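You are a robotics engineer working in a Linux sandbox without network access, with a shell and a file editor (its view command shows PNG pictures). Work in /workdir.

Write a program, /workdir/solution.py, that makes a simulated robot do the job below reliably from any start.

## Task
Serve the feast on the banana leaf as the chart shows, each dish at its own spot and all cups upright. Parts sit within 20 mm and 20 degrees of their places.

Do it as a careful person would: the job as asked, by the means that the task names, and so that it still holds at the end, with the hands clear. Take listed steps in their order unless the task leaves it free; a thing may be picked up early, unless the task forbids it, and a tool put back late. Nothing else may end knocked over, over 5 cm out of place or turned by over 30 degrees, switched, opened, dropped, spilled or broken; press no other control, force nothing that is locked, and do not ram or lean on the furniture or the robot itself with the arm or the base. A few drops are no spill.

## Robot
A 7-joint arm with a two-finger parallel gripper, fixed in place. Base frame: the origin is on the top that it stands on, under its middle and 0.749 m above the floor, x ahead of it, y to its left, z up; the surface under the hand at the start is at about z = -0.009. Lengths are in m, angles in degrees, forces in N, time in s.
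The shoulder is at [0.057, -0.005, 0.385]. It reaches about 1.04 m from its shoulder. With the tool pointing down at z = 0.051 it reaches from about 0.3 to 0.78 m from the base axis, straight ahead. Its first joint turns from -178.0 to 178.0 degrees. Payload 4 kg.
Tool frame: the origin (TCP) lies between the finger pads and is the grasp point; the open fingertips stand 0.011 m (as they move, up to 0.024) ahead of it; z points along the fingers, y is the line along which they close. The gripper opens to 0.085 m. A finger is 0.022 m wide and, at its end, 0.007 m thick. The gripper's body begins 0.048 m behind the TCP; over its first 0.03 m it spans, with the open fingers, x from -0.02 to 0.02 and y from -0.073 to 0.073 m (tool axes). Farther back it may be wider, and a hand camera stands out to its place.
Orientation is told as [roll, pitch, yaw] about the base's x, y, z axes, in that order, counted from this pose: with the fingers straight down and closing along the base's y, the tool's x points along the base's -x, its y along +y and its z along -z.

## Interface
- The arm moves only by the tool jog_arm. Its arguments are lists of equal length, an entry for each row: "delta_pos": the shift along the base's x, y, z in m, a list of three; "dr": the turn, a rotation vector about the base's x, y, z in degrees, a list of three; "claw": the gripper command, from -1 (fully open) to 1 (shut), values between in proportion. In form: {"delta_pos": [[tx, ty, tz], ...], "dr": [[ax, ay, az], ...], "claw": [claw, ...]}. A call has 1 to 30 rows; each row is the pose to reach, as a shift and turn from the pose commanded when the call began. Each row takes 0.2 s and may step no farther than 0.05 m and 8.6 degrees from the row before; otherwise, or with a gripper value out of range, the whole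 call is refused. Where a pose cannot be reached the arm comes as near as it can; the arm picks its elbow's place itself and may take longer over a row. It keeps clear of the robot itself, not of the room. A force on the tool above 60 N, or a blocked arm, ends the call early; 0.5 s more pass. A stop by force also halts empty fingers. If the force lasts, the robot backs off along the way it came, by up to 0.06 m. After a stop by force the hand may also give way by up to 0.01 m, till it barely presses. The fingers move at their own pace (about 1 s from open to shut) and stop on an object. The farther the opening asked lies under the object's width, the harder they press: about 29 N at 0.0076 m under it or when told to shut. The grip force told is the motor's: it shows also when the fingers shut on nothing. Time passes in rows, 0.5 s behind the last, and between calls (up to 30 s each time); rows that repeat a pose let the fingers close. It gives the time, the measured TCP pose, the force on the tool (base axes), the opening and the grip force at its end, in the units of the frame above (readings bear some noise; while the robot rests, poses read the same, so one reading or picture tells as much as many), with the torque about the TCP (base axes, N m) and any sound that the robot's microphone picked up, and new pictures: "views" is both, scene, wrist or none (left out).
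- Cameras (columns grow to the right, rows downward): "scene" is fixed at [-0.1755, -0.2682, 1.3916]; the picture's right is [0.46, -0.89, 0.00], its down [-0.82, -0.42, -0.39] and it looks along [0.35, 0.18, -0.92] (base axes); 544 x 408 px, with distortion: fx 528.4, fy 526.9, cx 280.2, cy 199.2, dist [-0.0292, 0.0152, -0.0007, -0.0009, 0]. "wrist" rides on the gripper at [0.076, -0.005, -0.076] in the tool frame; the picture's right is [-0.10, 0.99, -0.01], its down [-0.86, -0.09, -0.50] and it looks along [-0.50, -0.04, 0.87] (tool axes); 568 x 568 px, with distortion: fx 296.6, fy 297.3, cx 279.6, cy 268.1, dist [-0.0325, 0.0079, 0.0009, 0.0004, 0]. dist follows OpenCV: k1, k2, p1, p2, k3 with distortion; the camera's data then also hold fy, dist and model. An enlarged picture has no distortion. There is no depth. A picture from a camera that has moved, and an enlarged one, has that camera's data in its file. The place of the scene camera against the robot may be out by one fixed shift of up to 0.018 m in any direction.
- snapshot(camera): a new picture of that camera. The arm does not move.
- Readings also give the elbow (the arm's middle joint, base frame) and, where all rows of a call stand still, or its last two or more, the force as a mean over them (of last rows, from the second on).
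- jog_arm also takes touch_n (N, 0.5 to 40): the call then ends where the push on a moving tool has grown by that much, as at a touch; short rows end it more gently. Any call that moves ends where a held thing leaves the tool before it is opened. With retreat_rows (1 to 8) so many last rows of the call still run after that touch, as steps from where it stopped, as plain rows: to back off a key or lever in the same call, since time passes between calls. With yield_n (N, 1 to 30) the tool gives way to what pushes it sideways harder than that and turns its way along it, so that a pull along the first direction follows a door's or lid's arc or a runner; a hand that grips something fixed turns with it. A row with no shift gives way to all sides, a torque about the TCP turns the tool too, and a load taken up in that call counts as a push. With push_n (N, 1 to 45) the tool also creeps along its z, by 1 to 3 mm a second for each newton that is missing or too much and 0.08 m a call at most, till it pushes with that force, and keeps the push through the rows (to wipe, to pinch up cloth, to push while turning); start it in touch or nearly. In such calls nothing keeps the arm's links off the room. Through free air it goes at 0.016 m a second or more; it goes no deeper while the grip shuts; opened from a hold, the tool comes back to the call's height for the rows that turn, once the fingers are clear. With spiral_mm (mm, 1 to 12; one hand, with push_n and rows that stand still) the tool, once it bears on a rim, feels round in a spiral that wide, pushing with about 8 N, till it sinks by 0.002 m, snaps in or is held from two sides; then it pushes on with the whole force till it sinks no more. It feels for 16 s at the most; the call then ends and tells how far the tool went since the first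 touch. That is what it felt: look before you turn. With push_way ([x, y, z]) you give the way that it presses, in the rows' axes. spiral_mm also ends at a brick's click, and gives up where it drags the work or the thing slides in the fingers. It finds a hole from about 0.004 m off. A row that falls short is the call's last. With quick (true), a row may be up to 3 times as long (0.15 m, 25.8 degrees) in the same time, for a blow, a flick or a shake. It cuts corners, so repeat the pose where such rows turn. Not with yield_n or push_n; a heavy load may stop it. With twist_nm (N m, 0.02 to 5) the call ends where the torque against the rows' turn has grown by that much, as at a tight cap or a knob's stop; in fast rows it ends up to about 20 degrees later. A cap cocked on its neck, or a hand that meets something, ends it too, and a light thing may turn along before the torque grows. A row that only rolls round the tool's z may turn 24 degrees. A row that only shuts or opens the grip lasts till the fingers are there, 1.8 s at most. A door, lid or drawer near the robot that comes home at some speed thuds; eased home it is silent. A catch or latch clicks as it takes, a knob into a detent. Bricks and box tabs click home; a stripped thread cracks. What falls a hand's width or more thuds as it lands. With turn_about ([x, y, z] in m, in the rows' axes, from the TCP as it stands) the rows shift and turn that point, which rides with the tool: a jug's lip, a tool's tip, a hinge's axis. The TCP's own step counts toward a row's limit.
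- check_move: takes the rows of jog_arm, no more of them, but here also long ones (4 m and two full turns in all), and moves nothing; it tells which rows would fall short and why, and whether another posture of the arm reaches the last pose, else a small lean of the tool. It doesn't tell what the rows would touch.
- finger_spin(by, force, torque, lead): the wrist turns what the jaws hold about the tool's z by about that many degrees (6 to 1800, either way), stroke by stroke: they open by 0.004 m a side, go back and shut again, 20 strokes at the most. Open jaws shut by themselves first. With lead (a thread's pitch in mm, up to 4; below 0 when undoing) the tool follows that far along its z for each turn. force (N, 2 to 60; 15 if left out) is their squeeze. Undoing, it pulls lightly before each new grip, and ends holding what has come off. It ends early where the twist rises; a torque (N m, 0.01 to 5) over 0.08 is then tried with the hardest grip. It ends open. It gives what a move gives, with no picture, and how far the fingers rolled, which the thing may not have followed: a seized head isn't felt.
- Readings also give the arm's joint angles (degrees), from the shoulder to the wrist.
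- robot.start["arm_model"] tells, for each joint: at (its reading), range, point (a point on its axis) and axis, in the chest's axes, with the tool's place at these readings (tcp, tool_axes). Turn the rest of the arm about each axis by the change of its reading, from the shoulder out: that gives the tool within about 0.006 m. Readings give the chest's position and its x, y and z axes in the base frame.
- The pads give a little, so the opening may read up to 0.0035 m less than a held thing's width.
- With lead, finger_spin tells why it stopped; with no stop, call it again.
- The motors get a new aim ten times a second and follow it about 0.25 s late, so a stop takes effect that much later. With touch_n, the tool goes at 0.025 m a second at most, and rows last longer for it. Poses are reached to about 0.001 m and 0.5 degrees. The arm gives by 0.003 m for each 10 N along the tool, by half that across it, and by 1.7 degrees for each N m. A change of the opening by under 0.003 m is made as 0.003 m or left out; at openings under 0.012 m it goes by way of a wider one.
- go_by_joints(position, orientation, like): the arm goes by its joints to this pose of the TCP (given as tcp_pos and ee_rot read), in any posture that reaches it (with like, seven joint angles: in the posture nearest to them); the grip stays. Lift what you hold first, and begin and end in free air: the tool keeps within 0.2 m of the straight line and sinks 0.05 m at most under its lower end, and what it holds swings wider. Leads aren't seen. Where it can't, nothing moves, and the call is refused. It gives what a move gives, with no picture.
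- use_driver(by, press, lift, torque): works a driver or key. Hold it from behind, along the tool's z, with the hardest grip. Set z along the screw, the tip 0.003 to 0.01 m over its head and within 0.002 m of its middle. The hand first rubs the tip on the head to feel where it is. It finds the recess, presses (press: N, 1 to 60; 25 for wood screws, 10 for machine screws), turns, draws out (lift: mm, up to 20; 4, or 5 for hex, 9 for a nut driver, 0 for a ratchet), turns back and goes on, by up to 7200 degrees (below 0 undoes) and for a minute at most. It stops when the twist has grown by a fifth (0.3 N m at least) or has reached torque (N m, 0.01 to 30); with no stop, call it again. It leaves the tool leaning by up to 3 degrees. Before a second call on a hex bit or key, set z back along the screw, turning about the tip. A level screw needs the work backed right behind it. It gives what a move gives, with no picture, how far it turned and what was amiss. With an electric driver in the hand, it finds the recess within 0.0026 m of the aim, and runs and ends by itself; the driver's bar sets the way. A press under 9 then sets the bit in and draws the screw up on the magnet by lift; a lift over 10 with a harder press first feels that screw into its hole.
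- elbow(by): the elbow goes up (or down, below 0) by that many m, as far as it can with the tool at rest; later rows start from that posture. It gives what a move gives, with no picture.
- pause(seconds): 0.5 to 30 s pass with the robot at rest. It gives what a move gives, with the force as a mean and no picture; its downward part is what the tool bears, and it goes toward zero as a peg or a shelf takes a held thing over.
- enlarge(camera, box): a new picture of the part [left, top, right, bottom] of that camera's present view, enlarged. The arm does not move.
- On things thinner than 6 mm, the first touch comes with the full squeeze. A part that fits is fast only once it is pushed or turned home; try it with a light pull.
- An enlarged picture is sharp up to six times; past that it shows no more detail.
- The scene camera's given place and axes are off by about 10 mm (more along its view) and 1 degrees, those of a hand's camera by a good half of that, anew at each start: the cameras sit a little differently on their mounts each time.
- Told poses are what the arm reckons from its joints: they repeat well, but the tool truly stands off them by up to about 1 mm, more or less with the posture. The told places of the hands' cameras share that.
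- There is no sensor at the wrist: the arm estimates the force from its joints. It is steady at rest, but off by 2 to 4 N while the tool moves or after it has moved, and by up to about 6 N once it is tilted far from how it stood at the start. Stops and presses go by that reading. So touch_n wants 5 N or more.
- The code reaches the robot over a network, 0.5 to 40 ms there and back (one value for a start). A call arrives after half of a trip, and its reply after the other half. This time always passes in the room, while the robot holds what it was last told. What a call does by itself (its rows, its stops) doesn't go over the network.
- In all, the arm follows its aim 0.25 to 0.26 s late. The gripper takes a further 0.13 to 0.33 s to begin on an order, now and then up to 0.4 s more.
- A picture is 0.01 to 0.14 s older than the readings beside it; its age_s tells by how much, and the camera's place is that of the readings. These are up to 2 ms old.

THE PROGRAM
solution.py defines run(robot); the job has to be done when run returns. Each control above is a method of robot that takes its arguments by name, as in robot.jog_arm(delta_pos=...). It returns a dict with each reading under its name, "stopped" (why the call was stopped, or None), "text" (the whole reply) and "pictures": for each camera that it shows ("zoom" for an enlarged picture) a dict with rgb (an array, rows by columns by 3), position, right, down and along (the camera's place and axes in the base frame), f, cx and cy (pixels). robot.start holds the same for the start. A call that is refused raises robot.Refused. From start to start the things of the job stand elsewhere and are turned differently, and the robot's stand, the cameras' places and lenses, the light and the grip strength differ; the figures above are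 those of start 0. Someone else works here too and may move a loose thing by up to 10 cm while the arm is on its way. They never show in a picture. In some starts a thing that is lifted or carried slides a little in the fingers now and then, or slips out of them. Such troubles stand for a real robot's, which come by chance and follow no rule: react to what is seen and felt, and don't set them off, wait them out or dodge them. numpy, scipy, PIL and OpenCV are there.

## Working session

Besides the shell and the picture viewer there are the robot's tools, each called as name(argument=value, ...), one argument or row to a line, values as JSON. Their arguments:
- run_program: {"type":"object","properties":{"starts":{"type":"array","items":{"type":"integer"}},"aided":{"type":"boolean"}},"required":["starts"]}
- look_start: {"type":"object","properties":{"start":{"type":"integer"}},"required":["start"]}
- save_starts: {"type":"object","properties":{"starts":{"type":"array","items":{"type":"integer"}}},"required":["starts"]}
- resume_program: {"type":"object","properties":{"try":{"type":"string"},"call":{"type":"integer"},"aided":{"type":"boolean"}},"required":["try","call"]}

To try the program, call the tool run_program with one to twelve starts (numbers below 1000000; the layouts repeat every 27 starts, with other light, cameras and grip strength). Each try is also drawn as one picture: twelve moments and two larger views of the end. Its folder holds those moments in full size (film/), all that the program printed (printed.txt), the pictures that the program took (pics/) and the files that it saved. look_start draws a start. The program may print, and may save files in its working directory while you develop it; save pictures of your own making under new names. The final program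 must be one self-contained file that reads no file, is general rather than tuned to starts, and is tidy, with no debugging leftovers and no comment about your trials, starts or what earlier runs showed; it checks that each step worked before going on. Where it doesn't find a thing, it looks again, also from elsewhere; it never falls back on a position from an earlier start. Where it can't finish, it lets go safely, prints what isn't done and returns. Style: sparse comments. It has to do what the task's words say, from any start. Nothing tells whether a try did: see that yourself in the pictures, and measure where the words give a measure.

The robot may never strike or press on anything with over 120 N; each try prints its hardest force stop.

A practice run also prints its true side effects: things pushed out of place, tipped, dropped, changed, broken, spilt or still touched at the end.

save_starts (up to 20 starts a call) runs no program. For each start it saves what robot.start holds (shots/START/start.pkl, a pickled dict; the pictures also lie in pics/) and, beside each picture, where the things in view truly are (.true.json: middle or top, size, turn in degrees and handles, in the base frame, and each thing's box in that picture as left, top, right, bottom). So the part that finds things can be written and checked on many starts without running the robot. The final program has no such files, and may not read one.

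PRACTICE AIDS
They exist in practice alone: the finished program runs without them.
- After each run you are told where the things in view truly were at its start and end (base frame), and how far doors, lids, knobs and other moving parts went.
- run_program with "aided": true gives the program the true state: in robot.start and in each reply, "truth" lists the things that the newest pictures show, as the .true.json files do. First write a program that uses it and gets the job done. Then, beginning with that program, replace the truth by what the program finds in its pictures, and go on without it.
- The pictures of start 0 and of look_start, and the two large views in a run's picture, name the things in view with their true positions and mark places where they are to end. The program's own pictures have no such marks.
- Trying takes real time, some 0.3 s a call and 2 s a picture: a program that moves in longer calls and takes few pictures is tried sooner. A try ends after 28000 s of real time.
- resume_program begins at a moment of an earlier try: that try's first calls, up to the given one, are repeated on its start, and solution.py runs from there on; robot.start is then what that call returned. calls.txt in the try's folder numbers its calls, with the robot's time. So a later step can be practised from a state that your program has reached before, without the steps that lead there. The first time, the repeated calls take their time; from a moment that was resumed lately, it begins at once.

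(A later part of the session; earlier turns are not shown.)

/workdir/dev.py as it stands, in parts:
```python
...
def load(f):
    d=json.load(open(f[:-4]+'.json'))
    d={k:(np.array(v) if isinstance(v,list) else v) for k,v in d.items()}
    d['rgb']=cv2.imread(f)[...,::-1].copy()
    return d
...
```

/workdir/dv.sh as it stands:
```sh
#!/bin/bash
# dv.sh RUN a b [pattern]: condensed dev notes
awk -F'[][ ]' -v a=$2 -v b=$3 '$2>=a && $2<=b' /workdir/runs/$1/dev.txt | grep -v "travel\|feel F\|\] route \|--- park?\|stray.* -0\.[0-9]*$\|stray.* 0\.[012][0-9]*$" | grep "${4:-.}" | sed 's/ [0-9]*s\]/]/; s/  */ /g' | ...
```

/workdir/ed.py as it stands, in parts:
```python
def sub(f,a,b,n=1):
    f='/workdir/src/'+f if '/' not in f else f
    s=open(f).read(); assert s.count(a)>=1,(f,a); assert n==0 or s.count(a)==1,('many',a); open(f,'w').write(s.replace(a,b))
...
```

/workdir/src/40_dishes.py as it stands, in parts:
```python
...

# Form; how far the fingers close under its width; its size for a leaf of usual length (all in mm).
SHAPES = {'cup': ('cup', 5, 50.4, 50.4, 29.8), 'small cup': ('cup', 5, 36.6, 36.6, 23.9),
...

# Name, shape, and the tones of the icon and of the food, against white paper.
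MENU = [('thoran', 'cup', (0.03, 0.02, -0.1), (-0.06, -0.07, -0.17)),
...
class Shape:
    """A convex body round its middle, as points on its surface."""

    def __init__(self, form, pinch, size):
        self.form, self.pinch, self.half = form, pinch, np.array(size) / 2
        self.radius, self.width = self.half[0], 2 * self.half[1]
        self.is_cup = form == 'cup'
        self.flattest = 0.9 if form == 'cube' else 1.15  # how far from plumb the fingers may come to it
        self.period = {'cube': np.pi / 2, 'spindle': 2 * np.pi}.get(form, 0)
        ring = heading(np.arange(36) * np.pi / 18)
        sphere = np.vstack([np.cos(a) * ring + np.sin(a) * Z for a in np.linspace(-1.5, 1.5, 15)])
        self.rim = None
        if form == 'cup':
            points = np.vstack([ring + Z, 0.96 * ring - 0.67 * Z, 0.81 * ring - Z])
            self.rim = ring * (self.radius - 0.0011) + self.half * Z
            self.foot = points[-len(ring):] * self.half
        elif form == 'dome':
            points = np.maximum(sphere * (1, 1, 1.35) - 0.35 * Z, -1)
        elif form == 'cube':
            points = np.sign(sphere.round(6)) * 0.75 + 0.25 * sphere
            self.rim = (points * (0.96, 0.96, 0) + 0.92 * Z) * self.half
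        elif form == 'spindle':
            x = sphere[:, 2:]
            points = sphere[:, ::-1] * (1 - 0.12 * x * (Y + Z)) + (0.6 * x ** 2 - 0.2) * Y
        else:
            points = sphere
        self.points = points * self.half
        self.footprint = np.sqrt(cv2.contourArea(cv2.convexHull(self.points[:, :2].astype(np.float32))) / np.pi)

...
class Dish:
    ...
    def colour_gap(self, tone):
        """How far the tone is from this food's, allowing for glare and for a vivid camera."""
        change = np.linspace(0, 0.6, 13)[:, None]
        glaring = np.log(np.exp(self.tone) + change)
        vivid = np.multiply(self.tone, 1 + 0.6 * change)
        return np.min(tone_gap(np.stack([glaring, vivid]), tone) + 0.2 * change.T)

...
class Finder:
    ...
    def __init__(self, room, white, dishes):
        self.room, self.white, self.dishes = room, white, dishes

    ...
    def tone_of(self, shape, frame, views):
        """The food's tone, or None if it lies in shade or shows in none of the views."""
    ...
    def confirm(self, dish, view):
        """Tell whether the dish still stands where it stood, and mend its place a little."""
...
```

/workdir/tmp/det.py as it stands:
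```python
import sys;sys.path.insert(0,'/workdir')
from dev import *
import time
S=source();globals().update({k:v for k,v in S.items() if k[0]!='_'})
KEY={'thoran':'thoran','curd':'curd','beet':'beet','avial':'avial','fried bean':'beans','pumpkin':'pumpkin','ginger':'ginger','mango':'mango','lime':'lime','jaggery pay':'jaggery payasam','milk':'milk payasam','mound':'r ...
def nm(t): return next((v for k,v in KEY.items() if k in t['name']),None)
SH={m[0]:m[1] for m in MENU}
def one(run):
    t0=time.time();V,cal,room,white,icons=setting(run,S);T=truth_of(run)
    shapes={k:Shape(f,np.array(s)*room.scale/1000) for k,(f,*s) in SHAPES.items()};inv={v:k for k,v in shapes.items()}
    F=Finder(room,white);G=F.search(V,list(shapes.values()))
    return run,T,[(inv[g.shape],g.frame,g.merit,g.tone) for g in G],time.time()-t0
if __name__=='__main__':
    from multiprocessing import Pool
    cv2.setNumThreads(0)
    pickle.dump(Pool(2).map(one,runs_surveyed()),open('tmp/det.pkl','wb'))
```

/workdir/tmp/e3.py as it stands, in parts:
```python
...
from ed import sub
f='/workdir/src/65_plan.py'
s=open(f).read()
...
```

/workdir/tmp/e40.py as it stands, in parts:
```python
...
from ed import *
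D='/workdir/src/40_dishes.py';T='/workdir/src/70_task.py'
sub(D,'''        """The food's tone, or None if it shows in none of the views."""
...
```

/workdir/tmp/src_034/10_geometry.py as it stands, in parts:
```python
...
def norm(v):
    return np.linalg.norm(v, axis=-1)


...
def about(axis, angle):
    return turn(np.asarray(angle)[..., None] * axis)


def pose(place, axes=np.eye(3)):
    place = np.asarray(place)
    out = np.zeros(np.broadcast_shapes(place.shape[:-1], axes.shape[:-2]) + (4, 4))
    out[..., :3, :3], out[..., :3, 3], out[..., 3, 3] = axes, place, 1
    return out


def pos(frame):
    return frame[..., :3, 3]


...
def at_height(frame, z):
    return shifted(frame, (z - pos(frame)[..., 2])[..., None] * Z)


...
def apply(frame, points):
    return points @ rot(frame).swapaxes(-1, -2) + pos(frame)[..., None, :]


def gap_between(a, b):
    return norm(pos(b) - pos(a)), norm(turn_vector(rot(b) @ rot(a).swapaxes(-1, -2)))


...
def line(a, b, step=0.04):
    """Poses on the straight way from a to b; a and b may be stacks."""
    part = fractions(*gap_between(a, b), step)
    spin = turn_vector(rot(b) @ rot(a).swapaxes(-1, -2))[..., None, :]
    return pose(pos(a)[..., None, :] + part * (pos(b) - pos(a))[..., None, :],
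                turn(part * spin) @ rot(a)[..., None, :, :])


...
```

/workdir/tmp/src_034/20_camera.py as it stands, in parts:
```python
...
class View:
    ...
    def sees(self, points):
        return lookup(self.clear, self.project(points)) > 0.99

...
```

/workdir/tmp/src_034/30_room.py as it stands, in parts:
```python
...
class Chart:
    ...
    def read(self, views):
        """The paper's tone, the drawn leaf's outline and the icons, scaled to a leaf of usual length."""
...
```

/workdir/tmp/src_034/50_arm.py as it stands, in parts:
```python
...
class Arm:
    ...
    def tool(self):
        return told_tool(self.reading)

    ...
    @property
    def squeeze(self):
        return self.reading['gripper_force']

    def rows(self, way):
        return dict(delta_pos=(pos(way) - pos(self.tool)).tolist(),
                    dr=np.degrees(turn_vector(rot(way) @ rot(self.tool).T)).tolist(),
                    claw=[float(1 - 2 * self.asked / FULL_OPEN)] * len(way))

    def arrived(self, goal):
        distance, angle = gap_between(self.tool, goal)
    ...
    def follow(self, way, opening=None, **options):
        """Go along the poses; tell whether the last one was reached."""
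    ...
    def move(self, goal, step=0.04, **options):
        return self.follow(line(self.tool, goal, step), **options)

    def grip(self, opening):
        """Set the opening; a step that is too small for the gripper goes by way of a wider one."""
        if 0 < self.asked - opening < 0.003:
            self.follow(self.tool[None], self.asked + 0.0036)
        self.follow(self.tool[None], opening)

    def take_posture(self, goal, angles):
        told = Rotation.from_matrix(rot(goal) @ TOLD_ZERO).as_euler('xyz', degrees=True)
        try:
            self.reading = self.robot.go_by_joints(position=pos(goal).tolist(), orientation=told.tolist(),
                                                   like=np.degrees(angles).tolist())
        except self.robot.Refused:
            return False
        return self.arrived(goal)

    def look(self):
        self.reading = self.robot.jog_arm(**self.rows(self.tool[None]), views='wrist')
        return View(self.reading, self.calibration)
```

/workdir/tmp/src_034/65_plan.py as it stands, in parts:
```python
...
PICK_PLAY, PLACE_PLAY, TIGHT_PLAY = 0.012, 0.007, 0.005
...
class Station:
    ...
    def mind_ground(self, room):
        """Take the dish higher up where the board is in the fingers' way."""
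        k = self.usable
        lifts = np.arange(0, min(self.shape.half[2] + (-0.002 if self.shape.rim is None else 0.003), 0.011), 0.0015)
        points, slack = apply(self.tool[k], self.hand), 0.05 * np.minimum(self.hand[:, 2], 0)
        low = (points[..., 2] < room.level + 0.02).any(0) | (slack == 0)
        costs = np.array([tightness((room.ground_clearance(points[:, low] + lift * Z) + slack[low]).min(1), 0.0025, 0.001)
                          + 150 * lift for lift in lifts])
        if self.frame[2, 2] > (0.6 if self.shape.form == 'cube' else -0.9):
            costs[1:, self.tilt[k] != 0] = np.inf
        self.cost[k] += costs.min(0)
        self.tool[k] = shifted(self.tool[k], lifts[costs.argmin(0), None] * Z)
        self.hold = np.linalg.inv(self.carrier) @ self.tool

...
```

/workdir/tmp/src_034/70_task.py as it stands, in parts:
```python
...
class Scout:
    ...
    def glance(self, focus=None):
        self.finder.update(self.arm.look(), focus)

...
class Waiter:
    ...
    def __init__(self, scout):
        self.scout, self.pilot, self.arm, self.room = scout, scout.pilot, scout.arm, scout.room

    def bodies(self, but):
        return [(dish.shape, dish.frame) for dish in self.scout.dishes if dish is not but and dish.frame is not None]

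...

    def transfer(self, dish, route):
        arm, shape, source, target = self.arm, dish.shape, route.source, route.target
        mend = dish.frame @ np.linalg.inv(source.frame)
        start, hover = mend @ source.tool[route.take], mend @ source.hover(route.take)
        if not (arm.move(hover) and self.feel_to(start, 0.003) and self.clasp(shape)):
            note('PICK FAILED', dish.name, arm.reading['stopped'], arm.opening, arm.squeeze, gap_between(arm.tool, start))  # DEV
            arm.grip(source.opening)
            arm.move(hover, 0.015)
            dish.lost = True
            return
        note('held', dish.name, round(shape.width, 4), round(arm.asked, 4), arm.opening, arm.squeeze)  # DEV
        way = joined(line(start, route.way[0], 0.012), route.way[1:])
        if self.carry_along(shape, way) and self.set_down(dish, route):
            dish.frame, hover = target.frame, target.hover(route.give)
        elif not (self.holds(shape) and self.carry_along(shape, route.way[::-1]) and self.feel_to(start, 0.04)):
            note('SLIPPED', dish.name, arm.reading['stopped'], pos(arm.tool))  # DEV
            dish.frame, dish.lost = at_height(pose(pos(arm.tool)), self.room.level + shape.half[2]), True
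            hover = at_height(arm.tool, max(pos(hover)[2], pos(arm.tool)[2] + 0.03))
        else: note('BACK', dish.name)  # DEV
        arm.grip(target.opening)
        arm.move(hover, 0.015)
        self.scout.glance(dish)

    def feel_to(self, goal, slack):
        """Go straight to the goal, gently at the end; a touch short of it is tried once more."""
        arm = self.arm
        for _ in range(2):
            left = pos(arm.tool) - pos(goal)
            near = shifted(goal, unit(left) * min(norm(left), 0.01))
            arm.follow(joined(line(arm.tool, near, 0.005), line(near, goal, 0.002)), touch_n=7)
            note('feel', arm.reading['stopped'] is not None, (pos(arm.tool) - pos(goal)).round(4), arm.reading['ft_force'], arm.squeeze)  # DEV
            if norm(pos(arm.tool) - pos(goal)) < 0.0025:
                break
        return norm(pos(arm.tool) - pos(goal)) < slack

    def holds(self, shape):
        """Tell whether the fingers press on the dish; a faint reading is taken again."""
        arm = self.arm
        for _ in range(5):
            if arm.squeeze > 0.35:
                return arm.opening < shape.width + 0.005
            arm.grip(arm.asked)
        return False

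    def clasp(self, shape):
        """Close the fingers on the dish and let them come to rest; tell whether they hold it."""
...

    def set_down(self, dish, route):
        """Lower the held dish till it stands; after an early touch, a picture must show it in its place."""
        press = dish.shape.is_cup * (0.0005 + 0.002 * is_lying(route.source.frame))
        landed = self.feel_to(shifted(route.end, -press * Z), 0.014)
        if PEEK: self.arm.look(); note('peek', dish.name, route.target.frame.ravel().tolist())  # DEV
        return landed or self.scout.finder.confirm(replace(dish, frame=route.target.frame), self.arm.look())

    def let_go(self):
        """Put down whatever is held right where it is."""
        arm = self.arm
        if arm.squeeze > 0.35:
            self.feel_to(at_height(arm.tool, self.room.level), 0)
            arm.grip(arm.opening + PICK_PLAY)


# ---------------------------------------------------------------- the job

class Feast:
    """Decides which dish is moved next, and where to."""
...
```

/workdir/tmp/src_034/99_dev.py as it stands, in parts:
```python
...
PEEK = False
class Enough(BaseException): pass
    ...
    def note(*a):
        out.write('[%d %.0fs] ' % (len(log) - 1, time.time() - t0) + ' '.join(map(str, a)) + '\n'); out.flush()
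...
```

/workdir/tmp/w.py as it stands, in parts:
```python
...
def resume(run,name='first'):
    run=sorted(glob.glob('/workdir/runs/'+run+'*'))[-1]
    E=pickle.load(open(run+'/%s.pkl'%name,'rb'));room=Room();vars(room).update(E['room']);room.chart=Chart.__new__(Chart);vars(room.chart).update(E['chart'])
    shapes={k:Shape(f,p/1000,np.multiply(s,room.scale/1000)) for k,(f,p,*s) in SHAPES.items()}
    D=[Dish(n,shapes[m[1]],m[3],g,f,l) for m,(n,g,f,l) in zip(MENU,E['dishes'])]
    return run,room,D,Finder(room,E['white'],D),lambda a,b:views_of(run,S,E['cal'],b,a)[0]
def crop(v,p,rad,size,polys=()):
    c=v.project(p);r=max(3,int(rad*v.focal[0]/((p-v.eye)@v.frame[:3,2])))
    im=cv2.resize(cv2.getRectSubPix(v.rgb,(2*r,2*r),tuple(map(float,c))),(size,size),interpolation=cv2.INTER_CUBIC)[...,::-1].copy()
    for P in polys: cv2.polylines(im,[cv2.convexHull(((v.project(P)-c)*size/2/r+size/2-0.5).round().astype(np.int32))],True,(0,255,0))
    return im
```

```bash
cd /workdir
sed -n 175,494p src/40_dishes.py
```

```text
    tone: np.ndarray


def best_first(sightings):
    return sorted(sightings, key=lambda sighting: -sighting.merit)


def apart(sightings, count):
    """The first so many sightings that are not at the same place."""
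    kept = []
    for sighting in sightings:
        if len(kept) < count and all(norm(pos(sighting.frame) - pos(other.frame)) > 0.014 for other in kept):
            kept.append(sighting)
    return kept


def shapes_of(dishes):
    return list(dict.fromkeys(dish.shape for dish in dishes))


@dataclass(eq=False)
class Dish:
    name: str
    shape: Shape
    tone: tuple
    goal: np.ndarray
    frame: np.ndarray = None
    lost: bool = True
    parking: np.ndarray = None
    tries: int = 0
    searches: int = 0

    @property
    def bottom(self):
        return pos(self.frame)[2] - self.shape.under(rot(self.frame))

    @property
    def parked(self):
        return self.parking is not None and norm(pos(self.frame) - self.parking) < 0.03

    def colour_gap(self, tone):
        """How far the tone is from this food's, allowing for glare and for a vivid camera."""
        change = np.linspace(0, 0.6, 13)[:, None]
        glaring = np.log(np.exp(self.tone) + change)
        vivid = np.multiply(self.tone, 1 + 0.6 * change)
        return np.min(tone_gap(np.stack([glaring, vivid]), tone) + 0.2 * change.T)

    def likeness(self, sighting):
        if sighting.shape is not self.shape:
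            return 0.0
        colour = 0.2 - 0.1 * is_lying(sighting.frame) if sighting.tone is None else self.colour_gap(sighting.tone)
        return sighting.merit - 0.5 * colour - 2 * colour ** 2

    def claim(self, sighting):
        """The likeness, less the more the dish would have to have moved or turned over."""
        moved = 0 if self.frame is None else norm(pos(sighting.frame) - pos(self.frame))
        return (self.likeness(sighting) - 0.2 * moved + 0.12 * min(sighting.frame[2, 2], 0)
                - (not self.lost) * (0.12 + (moved > 0.13)))

    def is_served(self, distance=0.008, angle=np.radians(11)):
        if self.lost or self.frame[2, 2] < np.cos(angle) or norm((pos(self.frame) - pos(self.goal))[:2]) > distance:
            return False
        period = self.shape.period
        spin = bearing(self.frame[:3, 0]) - bearing(self.goal[:3, 0])
        return not period or abs((spin + period / 2) % period - period / 2) < angle


def lay_out(icons, room):
    """The dishes, each with the place on the leaf that its icon has on the chart."""
    shapes = {key: Shape(form, pinch / 1000, np.multiply(size, room.scale / 1000))
              for key, (form, pinch, *size) in SHAPES.items()}
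    misfit = np.array([[tone_gap(icon.tone, tone) + 2 * abs(np.log(drawn / shapes[key].footprint))
                        + abs(np.log(icon.slimness * shapes[key].half[1] / shapes[key].half[0]))
                        for icon in icons for drawn in [(icon.radius - 0.0014) * room.scale]]
                       for _, key, tone, _ in MENU])
    rows, columns = linear_sum_assignment(misfit)
    if len(rows) < len(MENU) or misfit[rows, columns].max() > 0.7:
        raise Trouble('the chart could not be read')
    note('chart misfit', misfit[rows, columns].max())  # DEV
    return [Dish(name, shapes[key], tone,
                 room.leaf @ pose(pos(icons[k].frame) * room.scale + shapes[key].half * Z, rot(icons[k].frame)))
            for (name, key, _, tone), k in zip(MENU, columns)]


def spacing(a, b):
    """The gap between two bodies as seen from above; below zero where they overlap."""
    shadow = apply(b.frame, np.vstack([b.shape.points[::5], 0 * Z]))
    shadow[:, 2] = pos(a.frame)[2]
    return min(a.shape.distance(a.frame, shadow).min(),
               b.shape.distance(at_height(b.frame, shadow[0, 2]), pos(a.frame)))


class Finder:
    """Finds and follows the dishes that rest on the leaf, the board or the table."""

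    def __init__(self, room, white, dishes):
        self.room, self.white, self.dishes = room, white, dishes

    @property
    def known(self):
        return [dish for dish in self.dishes if not dish.lost]

    def blot(self, views, wholly):
        """Take the known dishes, or their edges alone, out of the views."""
        for dish, view in product(self.known, views):
            if (pos(dish.frame) - view.eye) @ view.frame[:3, 2] > 0.05:
                view.cover(apply(dish.frame, dish.shape.points if wholly else dish.shape.plain(dish.frame)), 2, wholly)

    def resting(self, shape, place, axes):
        """The poses in which the body may rest here; at the board's edge it may lean."""
        room = self.room
        beyond = room.off_board(place)
        if not -0.007 < beyond < shape.radius + 0.007:
            return [at_height(pose(place, axes), room.ground(place) + shape.under(axes))]
        outward = unit(room.off_board(place + 0.001 * np.eye(3)) - beyond)
        leans = about(np.cross(Z, outward), np.radians(np.arange(28))) @ axes
        points = shape.points @ leans.swapaxes(1, 2)
        heights = [(-points[..., 2] - BOARD_THICK * (beyond + points @ outward > slack)).max(1)
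                   for slack in (0, -0.007, 0.007)]
        return [at_height(pose(place, leans[each.argmin()]), room.level - LEAF_THICK + each.min())
                for each in heights]

    def best_views(self, views, point):
        sights = np.array([view.eye for view in views]) - point
        worth = unit(sights)[:, 2] ** 2 / norm(sights) * (unit(sights)[:, 2] > 0.5)
        ranked = [k for k in np.argsort(-worth)[:9] if worth[k] and views[k].sees(point[None])[0]
                  and not self.room.hides(views[k].eye, point[None])[0]]
        return [views[k] for k in ranked[:5]]

    def tone_of(self, shape, frame, views):
        """The food's tone, or None if it lies in shade or shows in none of the views."""
        if shape.is_cup and is_lying(frame):
            return None
        tones = []
        for view in views:
            body = shape.rim if shape.is_cup else shape.outline(frame, view)[0]
            inner = body.mean(0) + np.linspace(0.2, 0.75, 5)[:, None, None] * (body - body.mean(0))
            tone, seen = view.sample(apply(frame, inner))
            if seen.mean() > 0.2 and (not shape.is_cup or facing(frame, view) > 0.45):
                tones.append(np.median(tone[seen], 0) - self.white)
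        return np.median(tones, 0) if tones else None

    def examine(self, shape, guess, views, spread, axes=np.eye(3)):
        frame, merit = fit_body(shape, guess, views, spread, axes)
        return Sighting(shape, frame, merit, self.tone_of(shape, frame, views))

    def examine_resting(self, shape, guess, views):
        height, tilt = (0.002, 0.08) if 0.6 < guess[2, 2] < 0.99 else (0.0012, 0.04)
        return self.examine(shape, guess, views, np.array([0.02, 0.02, height, tilt, tilt, spin_spread(shape, guess)]))

    def settled(self, shape, frame):
        """The pose set square on the ground, if it is nearly so; a round body gets a level y axis."""
        if is_lying(frame) and not shape.period:
            return pose(pos(frame), about(Z, bearing(frame[:3, 2])) @ about(Y, np.arccos(max(frame[2, 2], -1))))
        flat = at_height(pose(pos(frame), about(Z, bearing(frame[:3, 0]))), self.room.ground(pos(frame)) + shape.half[2])
        distance, angle = gap_between(frame, flat)
        return flat if distance < 0.003 and angle < 0.1 else frame

    def hints(self, view, shapes, tilts):
        """Places in one view where the edges look like one of the shapes from above."""
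        room = self.room
        height = view.eye[2] - room.level - 0.02
        reach = height + 0.05
        sheet = Sheet(pose(view.eye - height * Z), (-reach,) * 2, (reach,) * 2, max(height / 230, 0.001))
        tone, seen = view.sample(sheet.points)
        edges = cv2.GaussianBlur(edge_field(tone) * seen[..., None], (0, 0), 1.0)
        tone = cv2.blur(tone, (7, 7)) - self.white
        for shape in shapes:
            postures = shape.postures(tilts)[::2 if tilts is ASKEW else 1]
            edge = np.mean([shape.under(axes) + (shape.plain(axes) @ axes[2]).mean() for axes in postures])
            zoom = height / (height + 0.02 - edge)
            size = int(norm(shape.half) * zoom / sheet.step) + 2
            padded, merits = np.pad(edges, ((size, size), (size, size), (0, 0))), []
            for axes in postures:
                flat = (shape.plain(axes) @ axes.T)[:, :2] * zoom / sheet.step
                cells, normals = round_hull(flat, 48, flat)
                kernel = np.zeros((2 * size + 1, 2 * size + 1, 2), np.float32)
                np.add.at(kernel, tuple((cells.T[::-1] + size).round().astype(int)), doubled(normals) / 48)
                merits.append(cv2.matchTemplate(padded, kernel, cv2.TM_CCORR))
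            merit = np.max(merits, 0)
            peaks = (merit == cv2.dilate(merit, disc(8))) & (merit > 0.14) & seen
            places = view.eye + (sheet.points[peaks] - view.eye) / zoom
            frames = pose(places, postures[np.argmax([each[peaks] for each in merits], 0)])
            free = ((room.off_board(places) < 0.25) & (room.clearance(places) > 0.7 * shape.half[1])
                    & ~room.hides(view.eye, places))
            yield from (Sighting(shape, *row) for row in zip(frames[free], merit[peaks][free], tone[peaks][free]))

    def leads(self, wanted, views, tilts):
        self.blot(views, wholly=False)
        return best_first(hint for view in views if wanted for hint in self.hints(view, shapes_of(wanted), tilts))

    def search(self, wanted, views, tilts=UPRIGHT):
        """Bodies that rest on the ground and may be the wanted dishes."""
        taken, sightings, tried = self.known, [], []
        for hint in self.leads(wanted, views, tilts):
            shape, place = hint.shape, pos(hint.frame)
            if tilts is UPRIGHT and min(dish.colour_gap(hint.tone) for dish in wanted if dish.shape is shape) > 0.3:
                continue
            earlier = [norm(pos(other.frame) - place) for other in tried if other.shape is shape]
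            if len(earlier) > 40 or min(earlier, default=1) < 0.005 or any(spacing(t, hint) < -0.008 for t in taken):
                continue
            tried.append(hint)
            if chosen := self.best_views(views, place):
                ways = about(Z, np.array([0, np.pi] if tilts is LYING or shape.form == 'spindle' else [0]))
                best = best_first(self.examine_resting(shape, guess, chosen) for way in ways
                                  for guess in self.resting(shape, place, way @ rot(hint.frame)))[0]
                if min(self.room.clearance(apply(best.frame, shape.points)).min(),
                       *(spacing(dish, best) for dish in self.known), 0) < -0.006:
                    continue
                sightings.append(best)
                if len(chosen) > 2 and max(dish.likeness(best) for dish in wanted) > 0.87:
                    taken.append(best)
        return best_first(sightings)

    def can_rest(self, body):
        """Tell whether the body touches the ground or a dish, and sinks into nothing."""
        points = apply(body.frame, np.vstack([body.shape.points, 0.5 * body.shape.points]))
        gaps = {dish: dish.shape.distance(dish.frame, points).min() for dish in self.dishes if dish.frame is not None}
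        ground = min(self.room.ground_clearance(points).min(), self.room.clearance(points).min())
        return (min(ground, *gaps.values(), 1) < 0.004 and ground > -0.005
                and all(gaps[dish] > -0.7 * dish.shape.half.min() for dish in self.known))

    def scrutinize(self, shape, place, views):
        """Bodies of this shape close to the place, at any tilt and at any height."""
        across = np.linspace(-0.0125, 0.0125, 11)
        shifts = np.array(list(product(across, across, np.arange(0, 0.058, 0.007))))
        fields = [cv2.GaussianBlur(view.edges * view.clear[..., None], (0, 0), 1.5) for view in views]
        guesses = []
        for axes in shape.postures(ASKEW):
            frame = at_height(pose(place, axes), self.room.ground(place) + shape.under(axes))
            merit = -shifts[:, 2]
            for view, edges in zip(views, fields):
                body, normals = shape.outline(frame, view, 20)
                strength = lookup(edges, view.project((apply(frame, body) + shifts[:, None]).astype(np.float32)))
                merit = merit + dot(strength, doubled(normals)).mean(1) / len(views)
            guesses.append(Sighting(shape, shifted(frame, shifts[merit.argmax()]), merit.max(), None))
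        spread = np.array([0.02, 0.02, 0.02, 0.3, 0.3, 0.3])
        sightings = (self.examine(shape, guess.frame, views, spread) for guess in best_first(guesses)[:16])
        return list(filter(self.can_rest, sightings))

    def strays(self, dish, views):
        """Bodies that may be the dish, if it has tipped over or has come to rest on another."""
        sightings = []
        for lead in apart(self.search([dish], views, LYING), 2) + apart(self.leads([dish], views, ASKEW), 5):
            chosen = self.best_views(views, pos(lead.frame))
            if len(chosen) > 1:
                sightings += self.scrutinize(dish.shape, pos(lead.frame), chosen)
        return apart(sorted(sightings, key=dish.claim, reverse=True), 3)

    def identify(self, wanted, sightings, least=0.6):
        """Give each wanted dish the body that is most like it; return those that got one."""
        groups = []
        for sighting in best_first(sightings):
            group = next((group for group in groups if spacing(group[0], sighting) < -0.005), [])
            groups += [] if group else [group]
            group.append(sighting)
        if not groups:
            return []
        best = [[max(group, key=dish.likeness) for group in groups] for dish in wanted]
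        gain = np.array([[dish.claim(sighting) - least for sighting in row] for dish, row in zip(wanted, best)])
        found = []
        for i, j in zip(*linear_sum_assignment(np.maximum(gain, 0), maximize=True)):
            if gain[i, j] > 0:
                note('found', wanted[i].name, pos(best[i][j].frame), round(best[i][j].merit, 2), round(gain[i, j], 2), best[i][j].frame[:3, 2].round(2))  # DEV
                wanted[i].frame, wanted[i].lost = self.settled(wanted[i].shape, best[i][j].frame), False
                found.append(wanted[i])
        return found

    def tell_face(self, dish, view):
        """A chunk is a little lower than wide: from straight above, one on its side looks oblong."""
        shape, axes = dish.shape, rot(dish.frame)
        offsets = np.linspace(-0.003, 0.003, 61)
        strength, slope = edge_profiles(shape, dish.frame, [view], offsets)
        outward = unit(slope[:, :3] * (1, 1, 0)) @ axes
        length, width = (sum(offsets[strength[outward @ side > 0.95].sum(0).argmax()] for side in (axis, -axis))
                         for axis in (X, Y))
        note('face', round(length, 4), round(width, 4), unit(view.eye - pos(dish.frame)))  # DEV
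        if 0.6 < abs(length - width) / (shape.width - 2 * shape.half[2]) < 1.6:
            sides = axes @ about(Z, (length > width) * np.pi / 2 + np.array([0, np.pi])) @ about(Y, np.pi / 2)
            freer = np.argmin(sides[:, :, 2] @ rot(self.room.leaf) @ (X + Y))
            dish.frame = self.resting(shape, pos(dish.frame), sides[freer])[0]

    def in_sight(self, dish, view, steep):
        sight = unit(view.eye - pos(dish.frame))
        if sight[2] < steep or (sight @ dish.frame[:3, 2] < steep - 0.08 and not is_lying(dish.frame)):
            return False
        points = apply(dish.frame, dish.shape.outline(dish.frame, view, 16)[0])
        free = view.sees(points) & ~self.room.hides(view.eye, points)
        ray = points + np.linspace(0.01, 0.08, 8)[:, None, None] * sight
        for other in self.dishes:
            if other is not dish and not other.lost:
                free &= other.shape.distance(other.frame, ray).min(0) > 0
        return free.mean() > 0.74

    def confirm(self, dish, view):
        """Tell whether the dish still stands where it stood, and mend its place a little."""
        spread = np.array([0.01, 0.01, 1e-6, 1e-6, 1e-6, spin_spread(dish.shape, dish.frame)])
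        sighting = self.examine(dish.shape, dish.frame, [view], spread)
        moved = norm(pos(sighting.frame) - pos(dish.frame))
        if dish.likeness(sighting) < 0.5 or moved > 0.004: note('check', dish.name, round(sighting.merit, 2), round(dish.likeness(sighting), 2), round(moved, 4), (view.eye - pos(dish.frame)).round(2))  # DEV
        if moved > 0.007 or dish.likeness(sighting) < (0.25 if is_lying(dish.frame) else 0.4):
            return False
        sight = view.eye - pos(dish.frame)
        if sighting.merit > 0.7 and unit(sight)[2] > 0.8 and norm(sight) < 0.33:
            dish.frame = sighting.frame
        return True

    def update(self, view, focus=None):
        """Check the dishes against a new view: those that have moved count as lost."""
        shown = [dish for dish in self.dishes
                 if not dish.lost and self.in_sight(dish, view, 0.5 if dish is focus else 0.72)]
        for dish in shown:
            dish.lost = not self.confirm(dish, view)
        near = [dish for dish in self.dishes if (dish.lost or dish not in shown) and dish is not focus
                and dish.frame is not None and norm((pos(dish.frame) - view.eye)[:2]) < view.eye[2] + 0.1]
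        self.blot([view], wholly=True)
        for dish in self.identify(near, self.search(near, [view])):
            dish.lost = True
```

```bash
cd /workdir && cat > tmp/e50.py <<'E'
import sys; sys.path.insert(0,'/workdir')
from ed import sub, between
f='src/40_dishes.py'
s=open(f).read()
a=s.index("# Form; how far"); b=s.index("# Name, shape, and the tones")
s=s[:a]+'''# Form; the grip force that holds it, in N; its size for a leaf of usual length, in mm.
SHAPES = {'cup': ('cup', 3, 50.4, 50.4, 29.8), 'small cup': ('cup', 3, 36.6, 36.6, 23.9),
          'tumbler': ('cup', 3, 46.6, 46.6, 55.8), 'mound': ('dome', 0.8, 55.8, 55.8, 36.7),
          'pappadam': ('ball', 0.6, 57.7, 57.7, 19.0), 'fritter': ('ball', 0.3, 39.7, 39.7, 27.9),
          'chunk': ('cube', 3, 19.8, 19.8, 17.9), 'banana': ('spindle', 0.4, 79.2, 26.8, 26.6)}

'''+s[b:]
open(f,'w').write(s)
sub(f,'''    def __init__(self, form, pinch, size):
        self.form, self.pinch, self.half = form, pinch, np.array(size) / 2''','''    def __init__(self, form, grip, size):
        self.form, self.grip, self.half = form, grip, np.array(size) / 2''')
sub(f,"        self.is_cup = form == 'cup'\n","        self.is_cup, self.is_soft = form == 'cup', form not in ('cup', 'cube')\n")
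sub(f,'''    shapes = {key: Shape(form, pinch / 1000, np.multiply(size, room.scale / 1000))
              for key, (form, pinch, *size) in SHAPES.items()}''','''    shapes = {key: Shape(form, grip, np.multiply(size, room.scale / 1000))
              for key, (form, grip, *size) in SHAPES.items()}''')
sub('src/65_plan.py',"(-0.002 if self.shape.rim is None else 0.003)","(-0.002 if self.shape.is_soft else 0.003)")
f='src/50_arm.py'
sub(f,'''    @property
    def squeeze(self):
        return self.reading['gripper_force']

''','')
sub(f,'''    def take_posture(self''','''    def squeeze(self):
        """The grip force; a faint one is the mean of several readings."""
        forces = [self.reading['gripper_force']]
        while max(forces) < 3 and len(forces) < (4 if max(forces) > 0.2 else 2):
            self.grip(self.asked)
            forces.append(self.reading['gripper_force'])
        return np.mean(forces)

    def take_posture(self''')
f='src/70_task.py'
sub(f,'''scout, scout.pilot, scout.arm, scout.room

    def bodies''','''scout, scout.pilot, scout.arm, scout.room
        self.load = None  # the dish between the fingers, with its pose against the tool

    def bodies''')
s=open(f).read()
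a=s.index("    def transfer("); b=s.index("    def feel_to(")
s=s[:a]+'''    def transfer(self, dish, route):
        arm, source, target = self.arm, route.source, route.target
        mend = dish.frame @ np.linalg.inv(source.frame)
        start, hover = mend @ source.tool[route.take], mend @ source.hover(route.take)
        if not (arm.move(hover) and self.feel_to(start, 0.003) and self.clasp(dish)):
            note('PICK FAILED', dish.name, arm.reading['stopped'], arm.opening, gap_between(arm.tool, start))  # DEV
            self.release(source.opening, hover)
            dish.lost = True
            return
        lifted = self.carry_along(line(start, route.way[0], 0.012))
        if lifted and self.carry_along(route.way) and self.set_down(dish, route):
            dish.frame, hover = target.frame, target.hover(route.give)
        elif not (self.holds() and self.carry_along(route.way[::-1]) and self.feel_to(start, 0.04)):
            note('SLIPPED', dish.name, lifted, arm.reading['stopped'], pos(arm.tool))  # DEV
            dish.frame, dish.lost = at_height(pose(pos(arm.tool)), self.room.level + dish.shape.half[2]), True
            hover = at_height(arm.tool, max(pos(hover)[2], pos(arm.tool)[2] + 0.03)) if lifted else hover
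        else: note('BACK', dish.name)  # DEV
        self.release(target.opening, hover)
        self.scout.glance(dish)

'''+s[b:]
a=s.index("    def holds("); b=s.index("    def set_down(")
s=s[:a]+'''    def clasp(self, dish):
        """Close the fingers on the dish: on soft food by small steps, and no farther than it takes."""
        arm, shape = self.arm, dish.shape
        opening = shape.width + (0.002 if shape.is_soft else -0.0045)
        for _ in range(10 if shape.is_soft else 4):
            arm.grip(opening)
            if (force := arm.squeeze()) > shape.grip * max(1, 0.6 + 0.2 * dish.tries * shape.is_soft):
                note('held', dish.name, round(shape.width, 4), round(1000 * (arm.asked - shape.width), 1), round(1000 * (arm.opening - shape.width), 1), round(force, 2))  # DEV
                self.load = replace(dish, frame=np.linalg.inv(arm.tool) @ dish.frame)
                return arm.opening < shape.width + 0.005
            opening = min(arm.opening - 0.0009, opening - 0.0004)
        return False

    def holds(self):
        """Tell whether the dish is still in the fingers; soft food may be held too lightly to be felt."""
        held = replace(self.load, frame=self.arm.tool @ self.load.frame)
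        if PEEK and held.shape.is_soft: note('peek', held.name, round(self.arm.squeeze(), 2), self.scout.finder.confirm(replace(held), self.arm.look()), held.frame.ravel().round(5).tolist())  # DEV
        return self.arm.squeeze() > 0.25 or held.shape.is_soft and self.scout.finder.confirm(held, self.arm.look())

    def carry_along(self, way):
        """Go the rest of the way for as long as the dish stays in the fingers."""
        arm = self.arm
        for _ in range(3):
            arrived = arm.follow(way[norm(pos(way) - pos(arm.tool)).argmin():])
            slid = 'held thing' in (arm.reading['stopped'] or '')
            if not arrived: note('CARRY STOP', arm.reading['stopped'], arm.opening, arm.reading['gripper_force'])  # DEV
            if not self.holds():
                return False
            if not slid:
                break
        return arrived

'''+s[b:]
a=s.index("    def let_go("); b=s.index("\n\n# ---------------------------------------------------------------- the job")
s=s[:a]+'''    def release(self, opening, hover):
        self.arm.grip(opening)
        self.load = None
        self.arm.move(hover, 0.015)

    def let_go(self):
        """Put down whatever is held right where it is."""
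        here = self.arm.tool
        if self.load and self.holds():
            self.feel_to(at_height(here, self.room.level), 0)
            self.release(self.arm.opening + PICK_PLAY, here)
'''+s[b:]
s=s.replace("arm.reading['ft_force'], arm.squeeze)  # DEV","arm.reading['ft_force'], arm.reading['gripper_force'])  # DEV")
s=s.replace("        if PEEK: self.arm.look(); note('peek', dish.name, route.target.frame.ravel().tolist())  # DEV\n","")
open(f,'w').write(s)
E
python3 tmp/e50.py && ./build.sh && grep -n "squeeze\|pinch" src/*.py tmp/w.py | cut -c1-170; ./dv.sh 034_start271 0 400 | grep -E "milk|no route" | head -30 | cut -c1-200
```

```text
2038 solution.py
src/50_arm.py:129:    def squeeze(self):
src/70_task.py:196:            if (force := arm.squeeze()) > shape.grip * max(1, 0.6 + 0.2 * dish.tries * shape.is_soft):
src/70_task.py:206:        if PEEK and held.shape.is_soft: note('peek', held.name, round(self.arm.squeeze(), 2), self.scout.finder.confirm(replace(held), self.arm.look())
src/70_task.py:207:        return self.arm.squeeze() > 0.25 or held.shape.is_soft and self.scout.finder.confirm(held, self.arm.look())
[40] stray milk payasam [ 0.113 -0.1631 0.0181] [-1. -0.05 -0.05] 0.6
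[50] found milk payasam [ 0.1238 -0.0344 0.0278] 0.97 0.27 [-0.64 0.17 0.75]
[251] --- serve milk payasam 0 [ 0.1238 -0.0344 0.0278]
[251] no route milk payasam
[263] --- serve milk payasam 0 [ 0.1238 -0.0344 0.0278]
[263] no route milk payasam
[263] no route milk payasam
[263] --- serve milk payasam 3 [ 0.1238 -0.0344 0.0278]
[263] no route milk payasam
[263] no route milk payasam
[263] --- serve milk payasam 6 [ 0.1238 -0.0344 0.0278]
[263] no route milk payasam
[263] no route milk payasam
[263] --- serve milk payasam 9 [ 0.1238 -0.0344 0.0278]
[263] no route milk payasam
[263] no route milk payasam
[277] recover milk payasam 0.27
[283] recover milk payasam 0.4
[291] stray milk payasam [ 0.1138 -0.1624 0.0167] [-0.99 -0.06 -0.1 ] 0.5
[300] found milk payasam [ 0.1276 -0.0389 0.0321] 0.98 0.28 [-0.62 0.15 0.77]
```

```bash
cd /workdir && ./dv.sh 034_start278 225 330 | cut -c1-190 | head -50; cat tmp/w.py; cat tmp/q5.py | head -40
```

```text
[227] held chunk 0.0207 0.0167 0.0204 20.6
[233] --- serve banana 0 [0.381 0.0293 0.0176]
[239] held banana 0.0281 0.0228 0.0252 15.5
[245] check banana 0.96 0.4 0.0006 [0.08 0.06 0.15]
[245] recover banana 0.27
[249] recover banana 0.4
[255] stray banana [0.2694 0.4538 0.0203] [-0.02 0.01 1. ] 0.52
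[264] resurvey ['banana']
[286] stray banana [0.2694 0.4545 0.0209] [ 0.01 -0.04 1. ] 0.4
[295] --- serve pappadam 0 [0.1547 0.1309 0.0136]
[301] held pappadam 0.0604 0.0534 0.0569 17.5
[306] --- serve jaggery payasam 0 [0.5482 0.6069 0.0329]
[312] held jaggery payasam 0.0488 0.0438 0.0475 28.6
[329] found thoran [0.4341 0.1823 0.0219] 0.96 0.42 [-0.03 0.03 1. ]
[329] found curd [0.4189 0.3206 0.0219] 0.95 0.43 [-0.03 -0.01 1. ]
[329] found beet [0.4258 0.2511 0.0219] 0.96 0.4 [-0.03 0.01 1. ]
[329] found avial [0.4402 0.1139 0.0215] 0.96 0.4 [-0.02 0.02 1. ]
[329] found beans [0.3615 0.1757 0.022 ] 0.97 0.45 [-0.02 0.02 1. ]
[329] found pumpkin [0.3683 0.1086 0.0212] 1.0 0.39 [-0.01 -0.01 1. ]
[329] found ginger [0.3883 0.4395 0.0184] 0.99 0.26 [-0.02 -0.02 1. ]
[329] found mango [0.4142 0.3837 0.0185] 0.99 0.31 [-0.02 -0.02 1. ]
[329] found jaggery payasam [0.2558 0.0986 0.0345] 0.99 0.44 [-0.01 -0.03 1. ]
[329] found milk payasam [0.2495 0.1653 0.0351] 0.91 0.37 [0.01 0.02 1. ]
[329] found rice [0.2618 0.3177 0.024 ] 0.97 0.37 [ 0.01 -0. 1. ]
[329] found rice [0.2687 0.2452 0.0241] 0.95 0.42 [0. 0. 1.]
[329] found pappadam [0.2351 0.3901 0.0153] 1.0 0.41 [-0.01 0. 1. ]
[329] found fritter [0.3468 0.2789 0.0194] 0.97 0.42 [ 0.01 -0. 1. ]
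[329] found chunk [0.3333 0.43 0.0148] 0.99 0.36 [ 0. -0. 1.]
[329] found chunk [0.3397 0.4767 0.015 ] 0.99 0.37 [-0. -0. 1.]
from det import *
def resume(run,name='first'):
    run=sorted(glob.glob('/workdir/runs/'+run+'*'))[-1]
    E=pickle.load(open(run+'/%s.pkl'%name,'rb'));room=Room();vars(room).update(E['room']);room.chart=Chart.__new__(Chart);vars(room.chart).update(E['chart'])
    shapes={k:Shape(f,p/1000,np.multiply(s,room.scale/1000)) for k,(f,p,*s) in SHAPES.items()}
    D=[Dish(n,shapes[m[1]],m[3],g,f,l) for m,(n,g,f,l) in zip(MENU,E['dishes'])]
    return run,room,D,Finder(room,E['white'],D),lambda a,b:views_of(run,S,E['cal'],b,a)[0]
def crop(v,p,rad,size,polys=()):
    c=v.project(p);r=max(3,int(rad*v.focal[0]/((p-v.eye)@v.frame[:3,2])))
    im=cv2.resize(cv2.getRectSubPix(v.rgb,(2*r,2*r),tuple(map(float,c))),(size,size),interpolation=cv2.INTER_CUBIC)[...,::-1].copy()
    for P in polys: cv2.polylines(im,[cv2.convexHull(((v.project(P)-c)*size/2/r+size/2-0.5).round().astype(np.int32))],True,(0,255,0))
    return im
# offline: all served but one, which lands at a random place/posture on the leaf; can the plan put it right?
from q2 import *
def go5(a):
    run,seed=a
    N=[];S['PEEK']=False;T=[1e18]
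    def note(*a):
        N.append(' '.join(map(str,a)))
        if time.time()-T[0]>60: raise TimeoutError
    S['note']=note
    fk,sc=world2(run);fe=Feast(sc,Waiter(sc));o=[];rng=np.random.default_rng(seed)
    if seed<0+1 and '029' in run:
        for d in sc.dishes: d.lost=d.frame is None
        fe.work();return run+str([d.name for d in sc.dishes if not d.is_served()])+str([n[4:] for n in N if n.startswith('--- make')])
    for rep in range(4):
        for d in sc.dishes: d.frame=d.goal;d.lost=False;d.tries=1;d.parked=False
        d=sc.dishes[rng.integers(18)]
        tilt=rng.choice({'cup':[0,68,90,180] if d.shape.half[2]<0.02 else [0,90,90],'dome':[0,102]}.get(d.shape.form,[0]))
        for _ in range(3000):
            p=apply(sc.room.leaf,np.array([[rng.uniform(-.22,.22),rng.uniform(-.13,.14),0]]))[0]
            d.frame=sc.finder.resting(d.shape,p,about(Z,rng.uniform(0,6.28))@about(Y,np.radians(tilt)))[0]
            g=min(spacing(e,d) for e in sc.dishes if e is not d)
            if 0<g<0.004 and sc.room.clearance(apply(d.frame,d.shape.points)).min()>0: break
        N.clear();T[0]=t0=time.time()
        try: fe.work()
        except TimeoutError: pass
        T[0]=1e18
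        o.append(('ok ' if all(e.is_served() for e in sc.dishes) else 'FAIL%s '%[e.name for e in sc.dishes if not e.is_served()])+'%s T%d moves %d room %d %.0fs'%(d.name[:6],tilt,sum(n.startswith('route') for n in N),sum(n.startswith('--- make') for n in N),time.time()-t0))
        if 'FAIL' in o[-1] or sum(n.startswith('route') for n in N)>9: open('q5_%s_%d.txt'%(run[-3:],rep),'w').write('\n'.join(N))
    return run[-3:]+' '+' | '.join(o)
if __name__=='__main__':
    from multiprocessing import Pool
    cv2.setNumThreads(0)
    jobs=[('029_start232',0)]+[(os.path.basename(r),k+1) for k,r in enumerate(sorted(glob.glob('/workdir/runs/027*')))]
    for l in Pool(2).imap_unordered(go5,[jobs[int(k)] for k in sys.argv[1:]] or jobs): print(l,flush=True)
```

```bash
cd /workdir/tmp && sed -i 's/Shape(f,p\/1000,/Shape(f,p,/' w.py && grep -ln "p/1000\|p / 1000" *.py | tr '\n' ' '; cat det.py | head -30; cat > v1.py <<'E'
from w import *
run,room,D,F,views=resume('034_start271')
V=views(41,50);d=D[10]
print(len(V),d.frame.round(3))
true=pose(np.array([0.114,-0.163,0.019]),about(Y,-np.pi/2))
rows=[np.hstack([cv2.resize(v.rgb[...,::-1],(340,340),interpolation=cv2.INTER_AREA) for v in V]),
      np.hstack([crop(v,pos(d.frame),0.07,340,[apply(d.frame,d.shape.points),apply(d.frame,d.shape.rim)]) for v in V]),
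      np.hstack([crop(v,pos(true),0.07,340,[apply(true,d.shape.points)]) for v in V])]
cv2.imwrite('t.png',np.vstack(rows))
run,room,D,F,views=resume('034_start278')
d=D[17];V=views(233,256)
ims=[]
for v in V[:8]:
    fr=d.frame if v.sees(pos(d.frame)[None])[0] and len(ims)<2 else d.goal
    t=F.tone_of(d.shape,fr,[v]);print(t if t is None else (t.round(2),round(d.colour_gap(t),2)))
    ims.append(crop(v,pos(fr),0.09,330))
cv2.imwrite('t2.png',np.vstack([np.hstack(ims[:4]),np.hstack(ims[4:8])]))
E
OMP_NUM_THREADS=1 python3 v1.py
```

```text
import sys;sys.path.insert(0,'/workdir')
from dev import *
import time
S=source();globals().update({k:v for k,v in S.items() if k[0]!='_'})
KEY={'thoran':'thoran','curd':'curd','beet':'beet','avial':'avial','fried bean':'beans','pumpkin':'pumpkin','ginger':'ginger','mango':'mango','lime':'lime','jaggery pay':'jaggery payasam','milk':'milk payasam','mound':'rice','papp':'pappadam','fritter':'fritter','chunk':'chunk','small banana':'banana'}
def nm(t): return next((v for k,v in KEY.items() if k in t['name']),None)
SH={m[0]:m[1] for m in MENU}
def one(run):
    t0=time.time();V,cal,room,white,icons=setting(run,S);T=truth_of(run)
    shapes={k:Shape(f,np.array(s)*room.scale/1000) for k,(f,*s) in SHAPES.items()};inv={v:k for k,v in shapes.items()}
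    F=Finder(room,white);G=F.search(V,list(shapes.values()))
    return run,T,[(inv[g.shape],g.frame,g.merit,g.tone) for g in G],time.time()-t0
if __name__=='__main__':
    from multiprocessing import Pool
    cv2.setNumThreads(0)
    pickle.dump(Pool(2).map(one,runs_surveyed()),open('tmp/det.pkl','wb'))
4 [[-0.724 -0.264 -0.638  0.124]
 [ 0.204 -0.965  0.167 -0.034]
 [-0.659 -0.009  0.752  0.028]
 [ 0.     0.     0.     1.   ]]
None
(array([ 0.02, -0.08, -1.18], dtype=float32), np.float64(0.18))
(array([ 0.31,  0.16, -1.25], dtype=float32), np.float64(0.42))
(array([ 0.35,  0.21, -1.11], dtype=float32), np.float64(0.37))
(array([ 0.36,  0.26, -1.06], dtype=float32), np.float64(0.37))
(array([ 0.33,  0.2 , -1.05], dtype=float32), np.float64(0.32))
(array([ 0.36,  0.29, -1.01], dtype=float32), np.float64(0.36))
(array([ 0.36,  0.26, -1.06], dtype=float32), np.float64(0.37))
```

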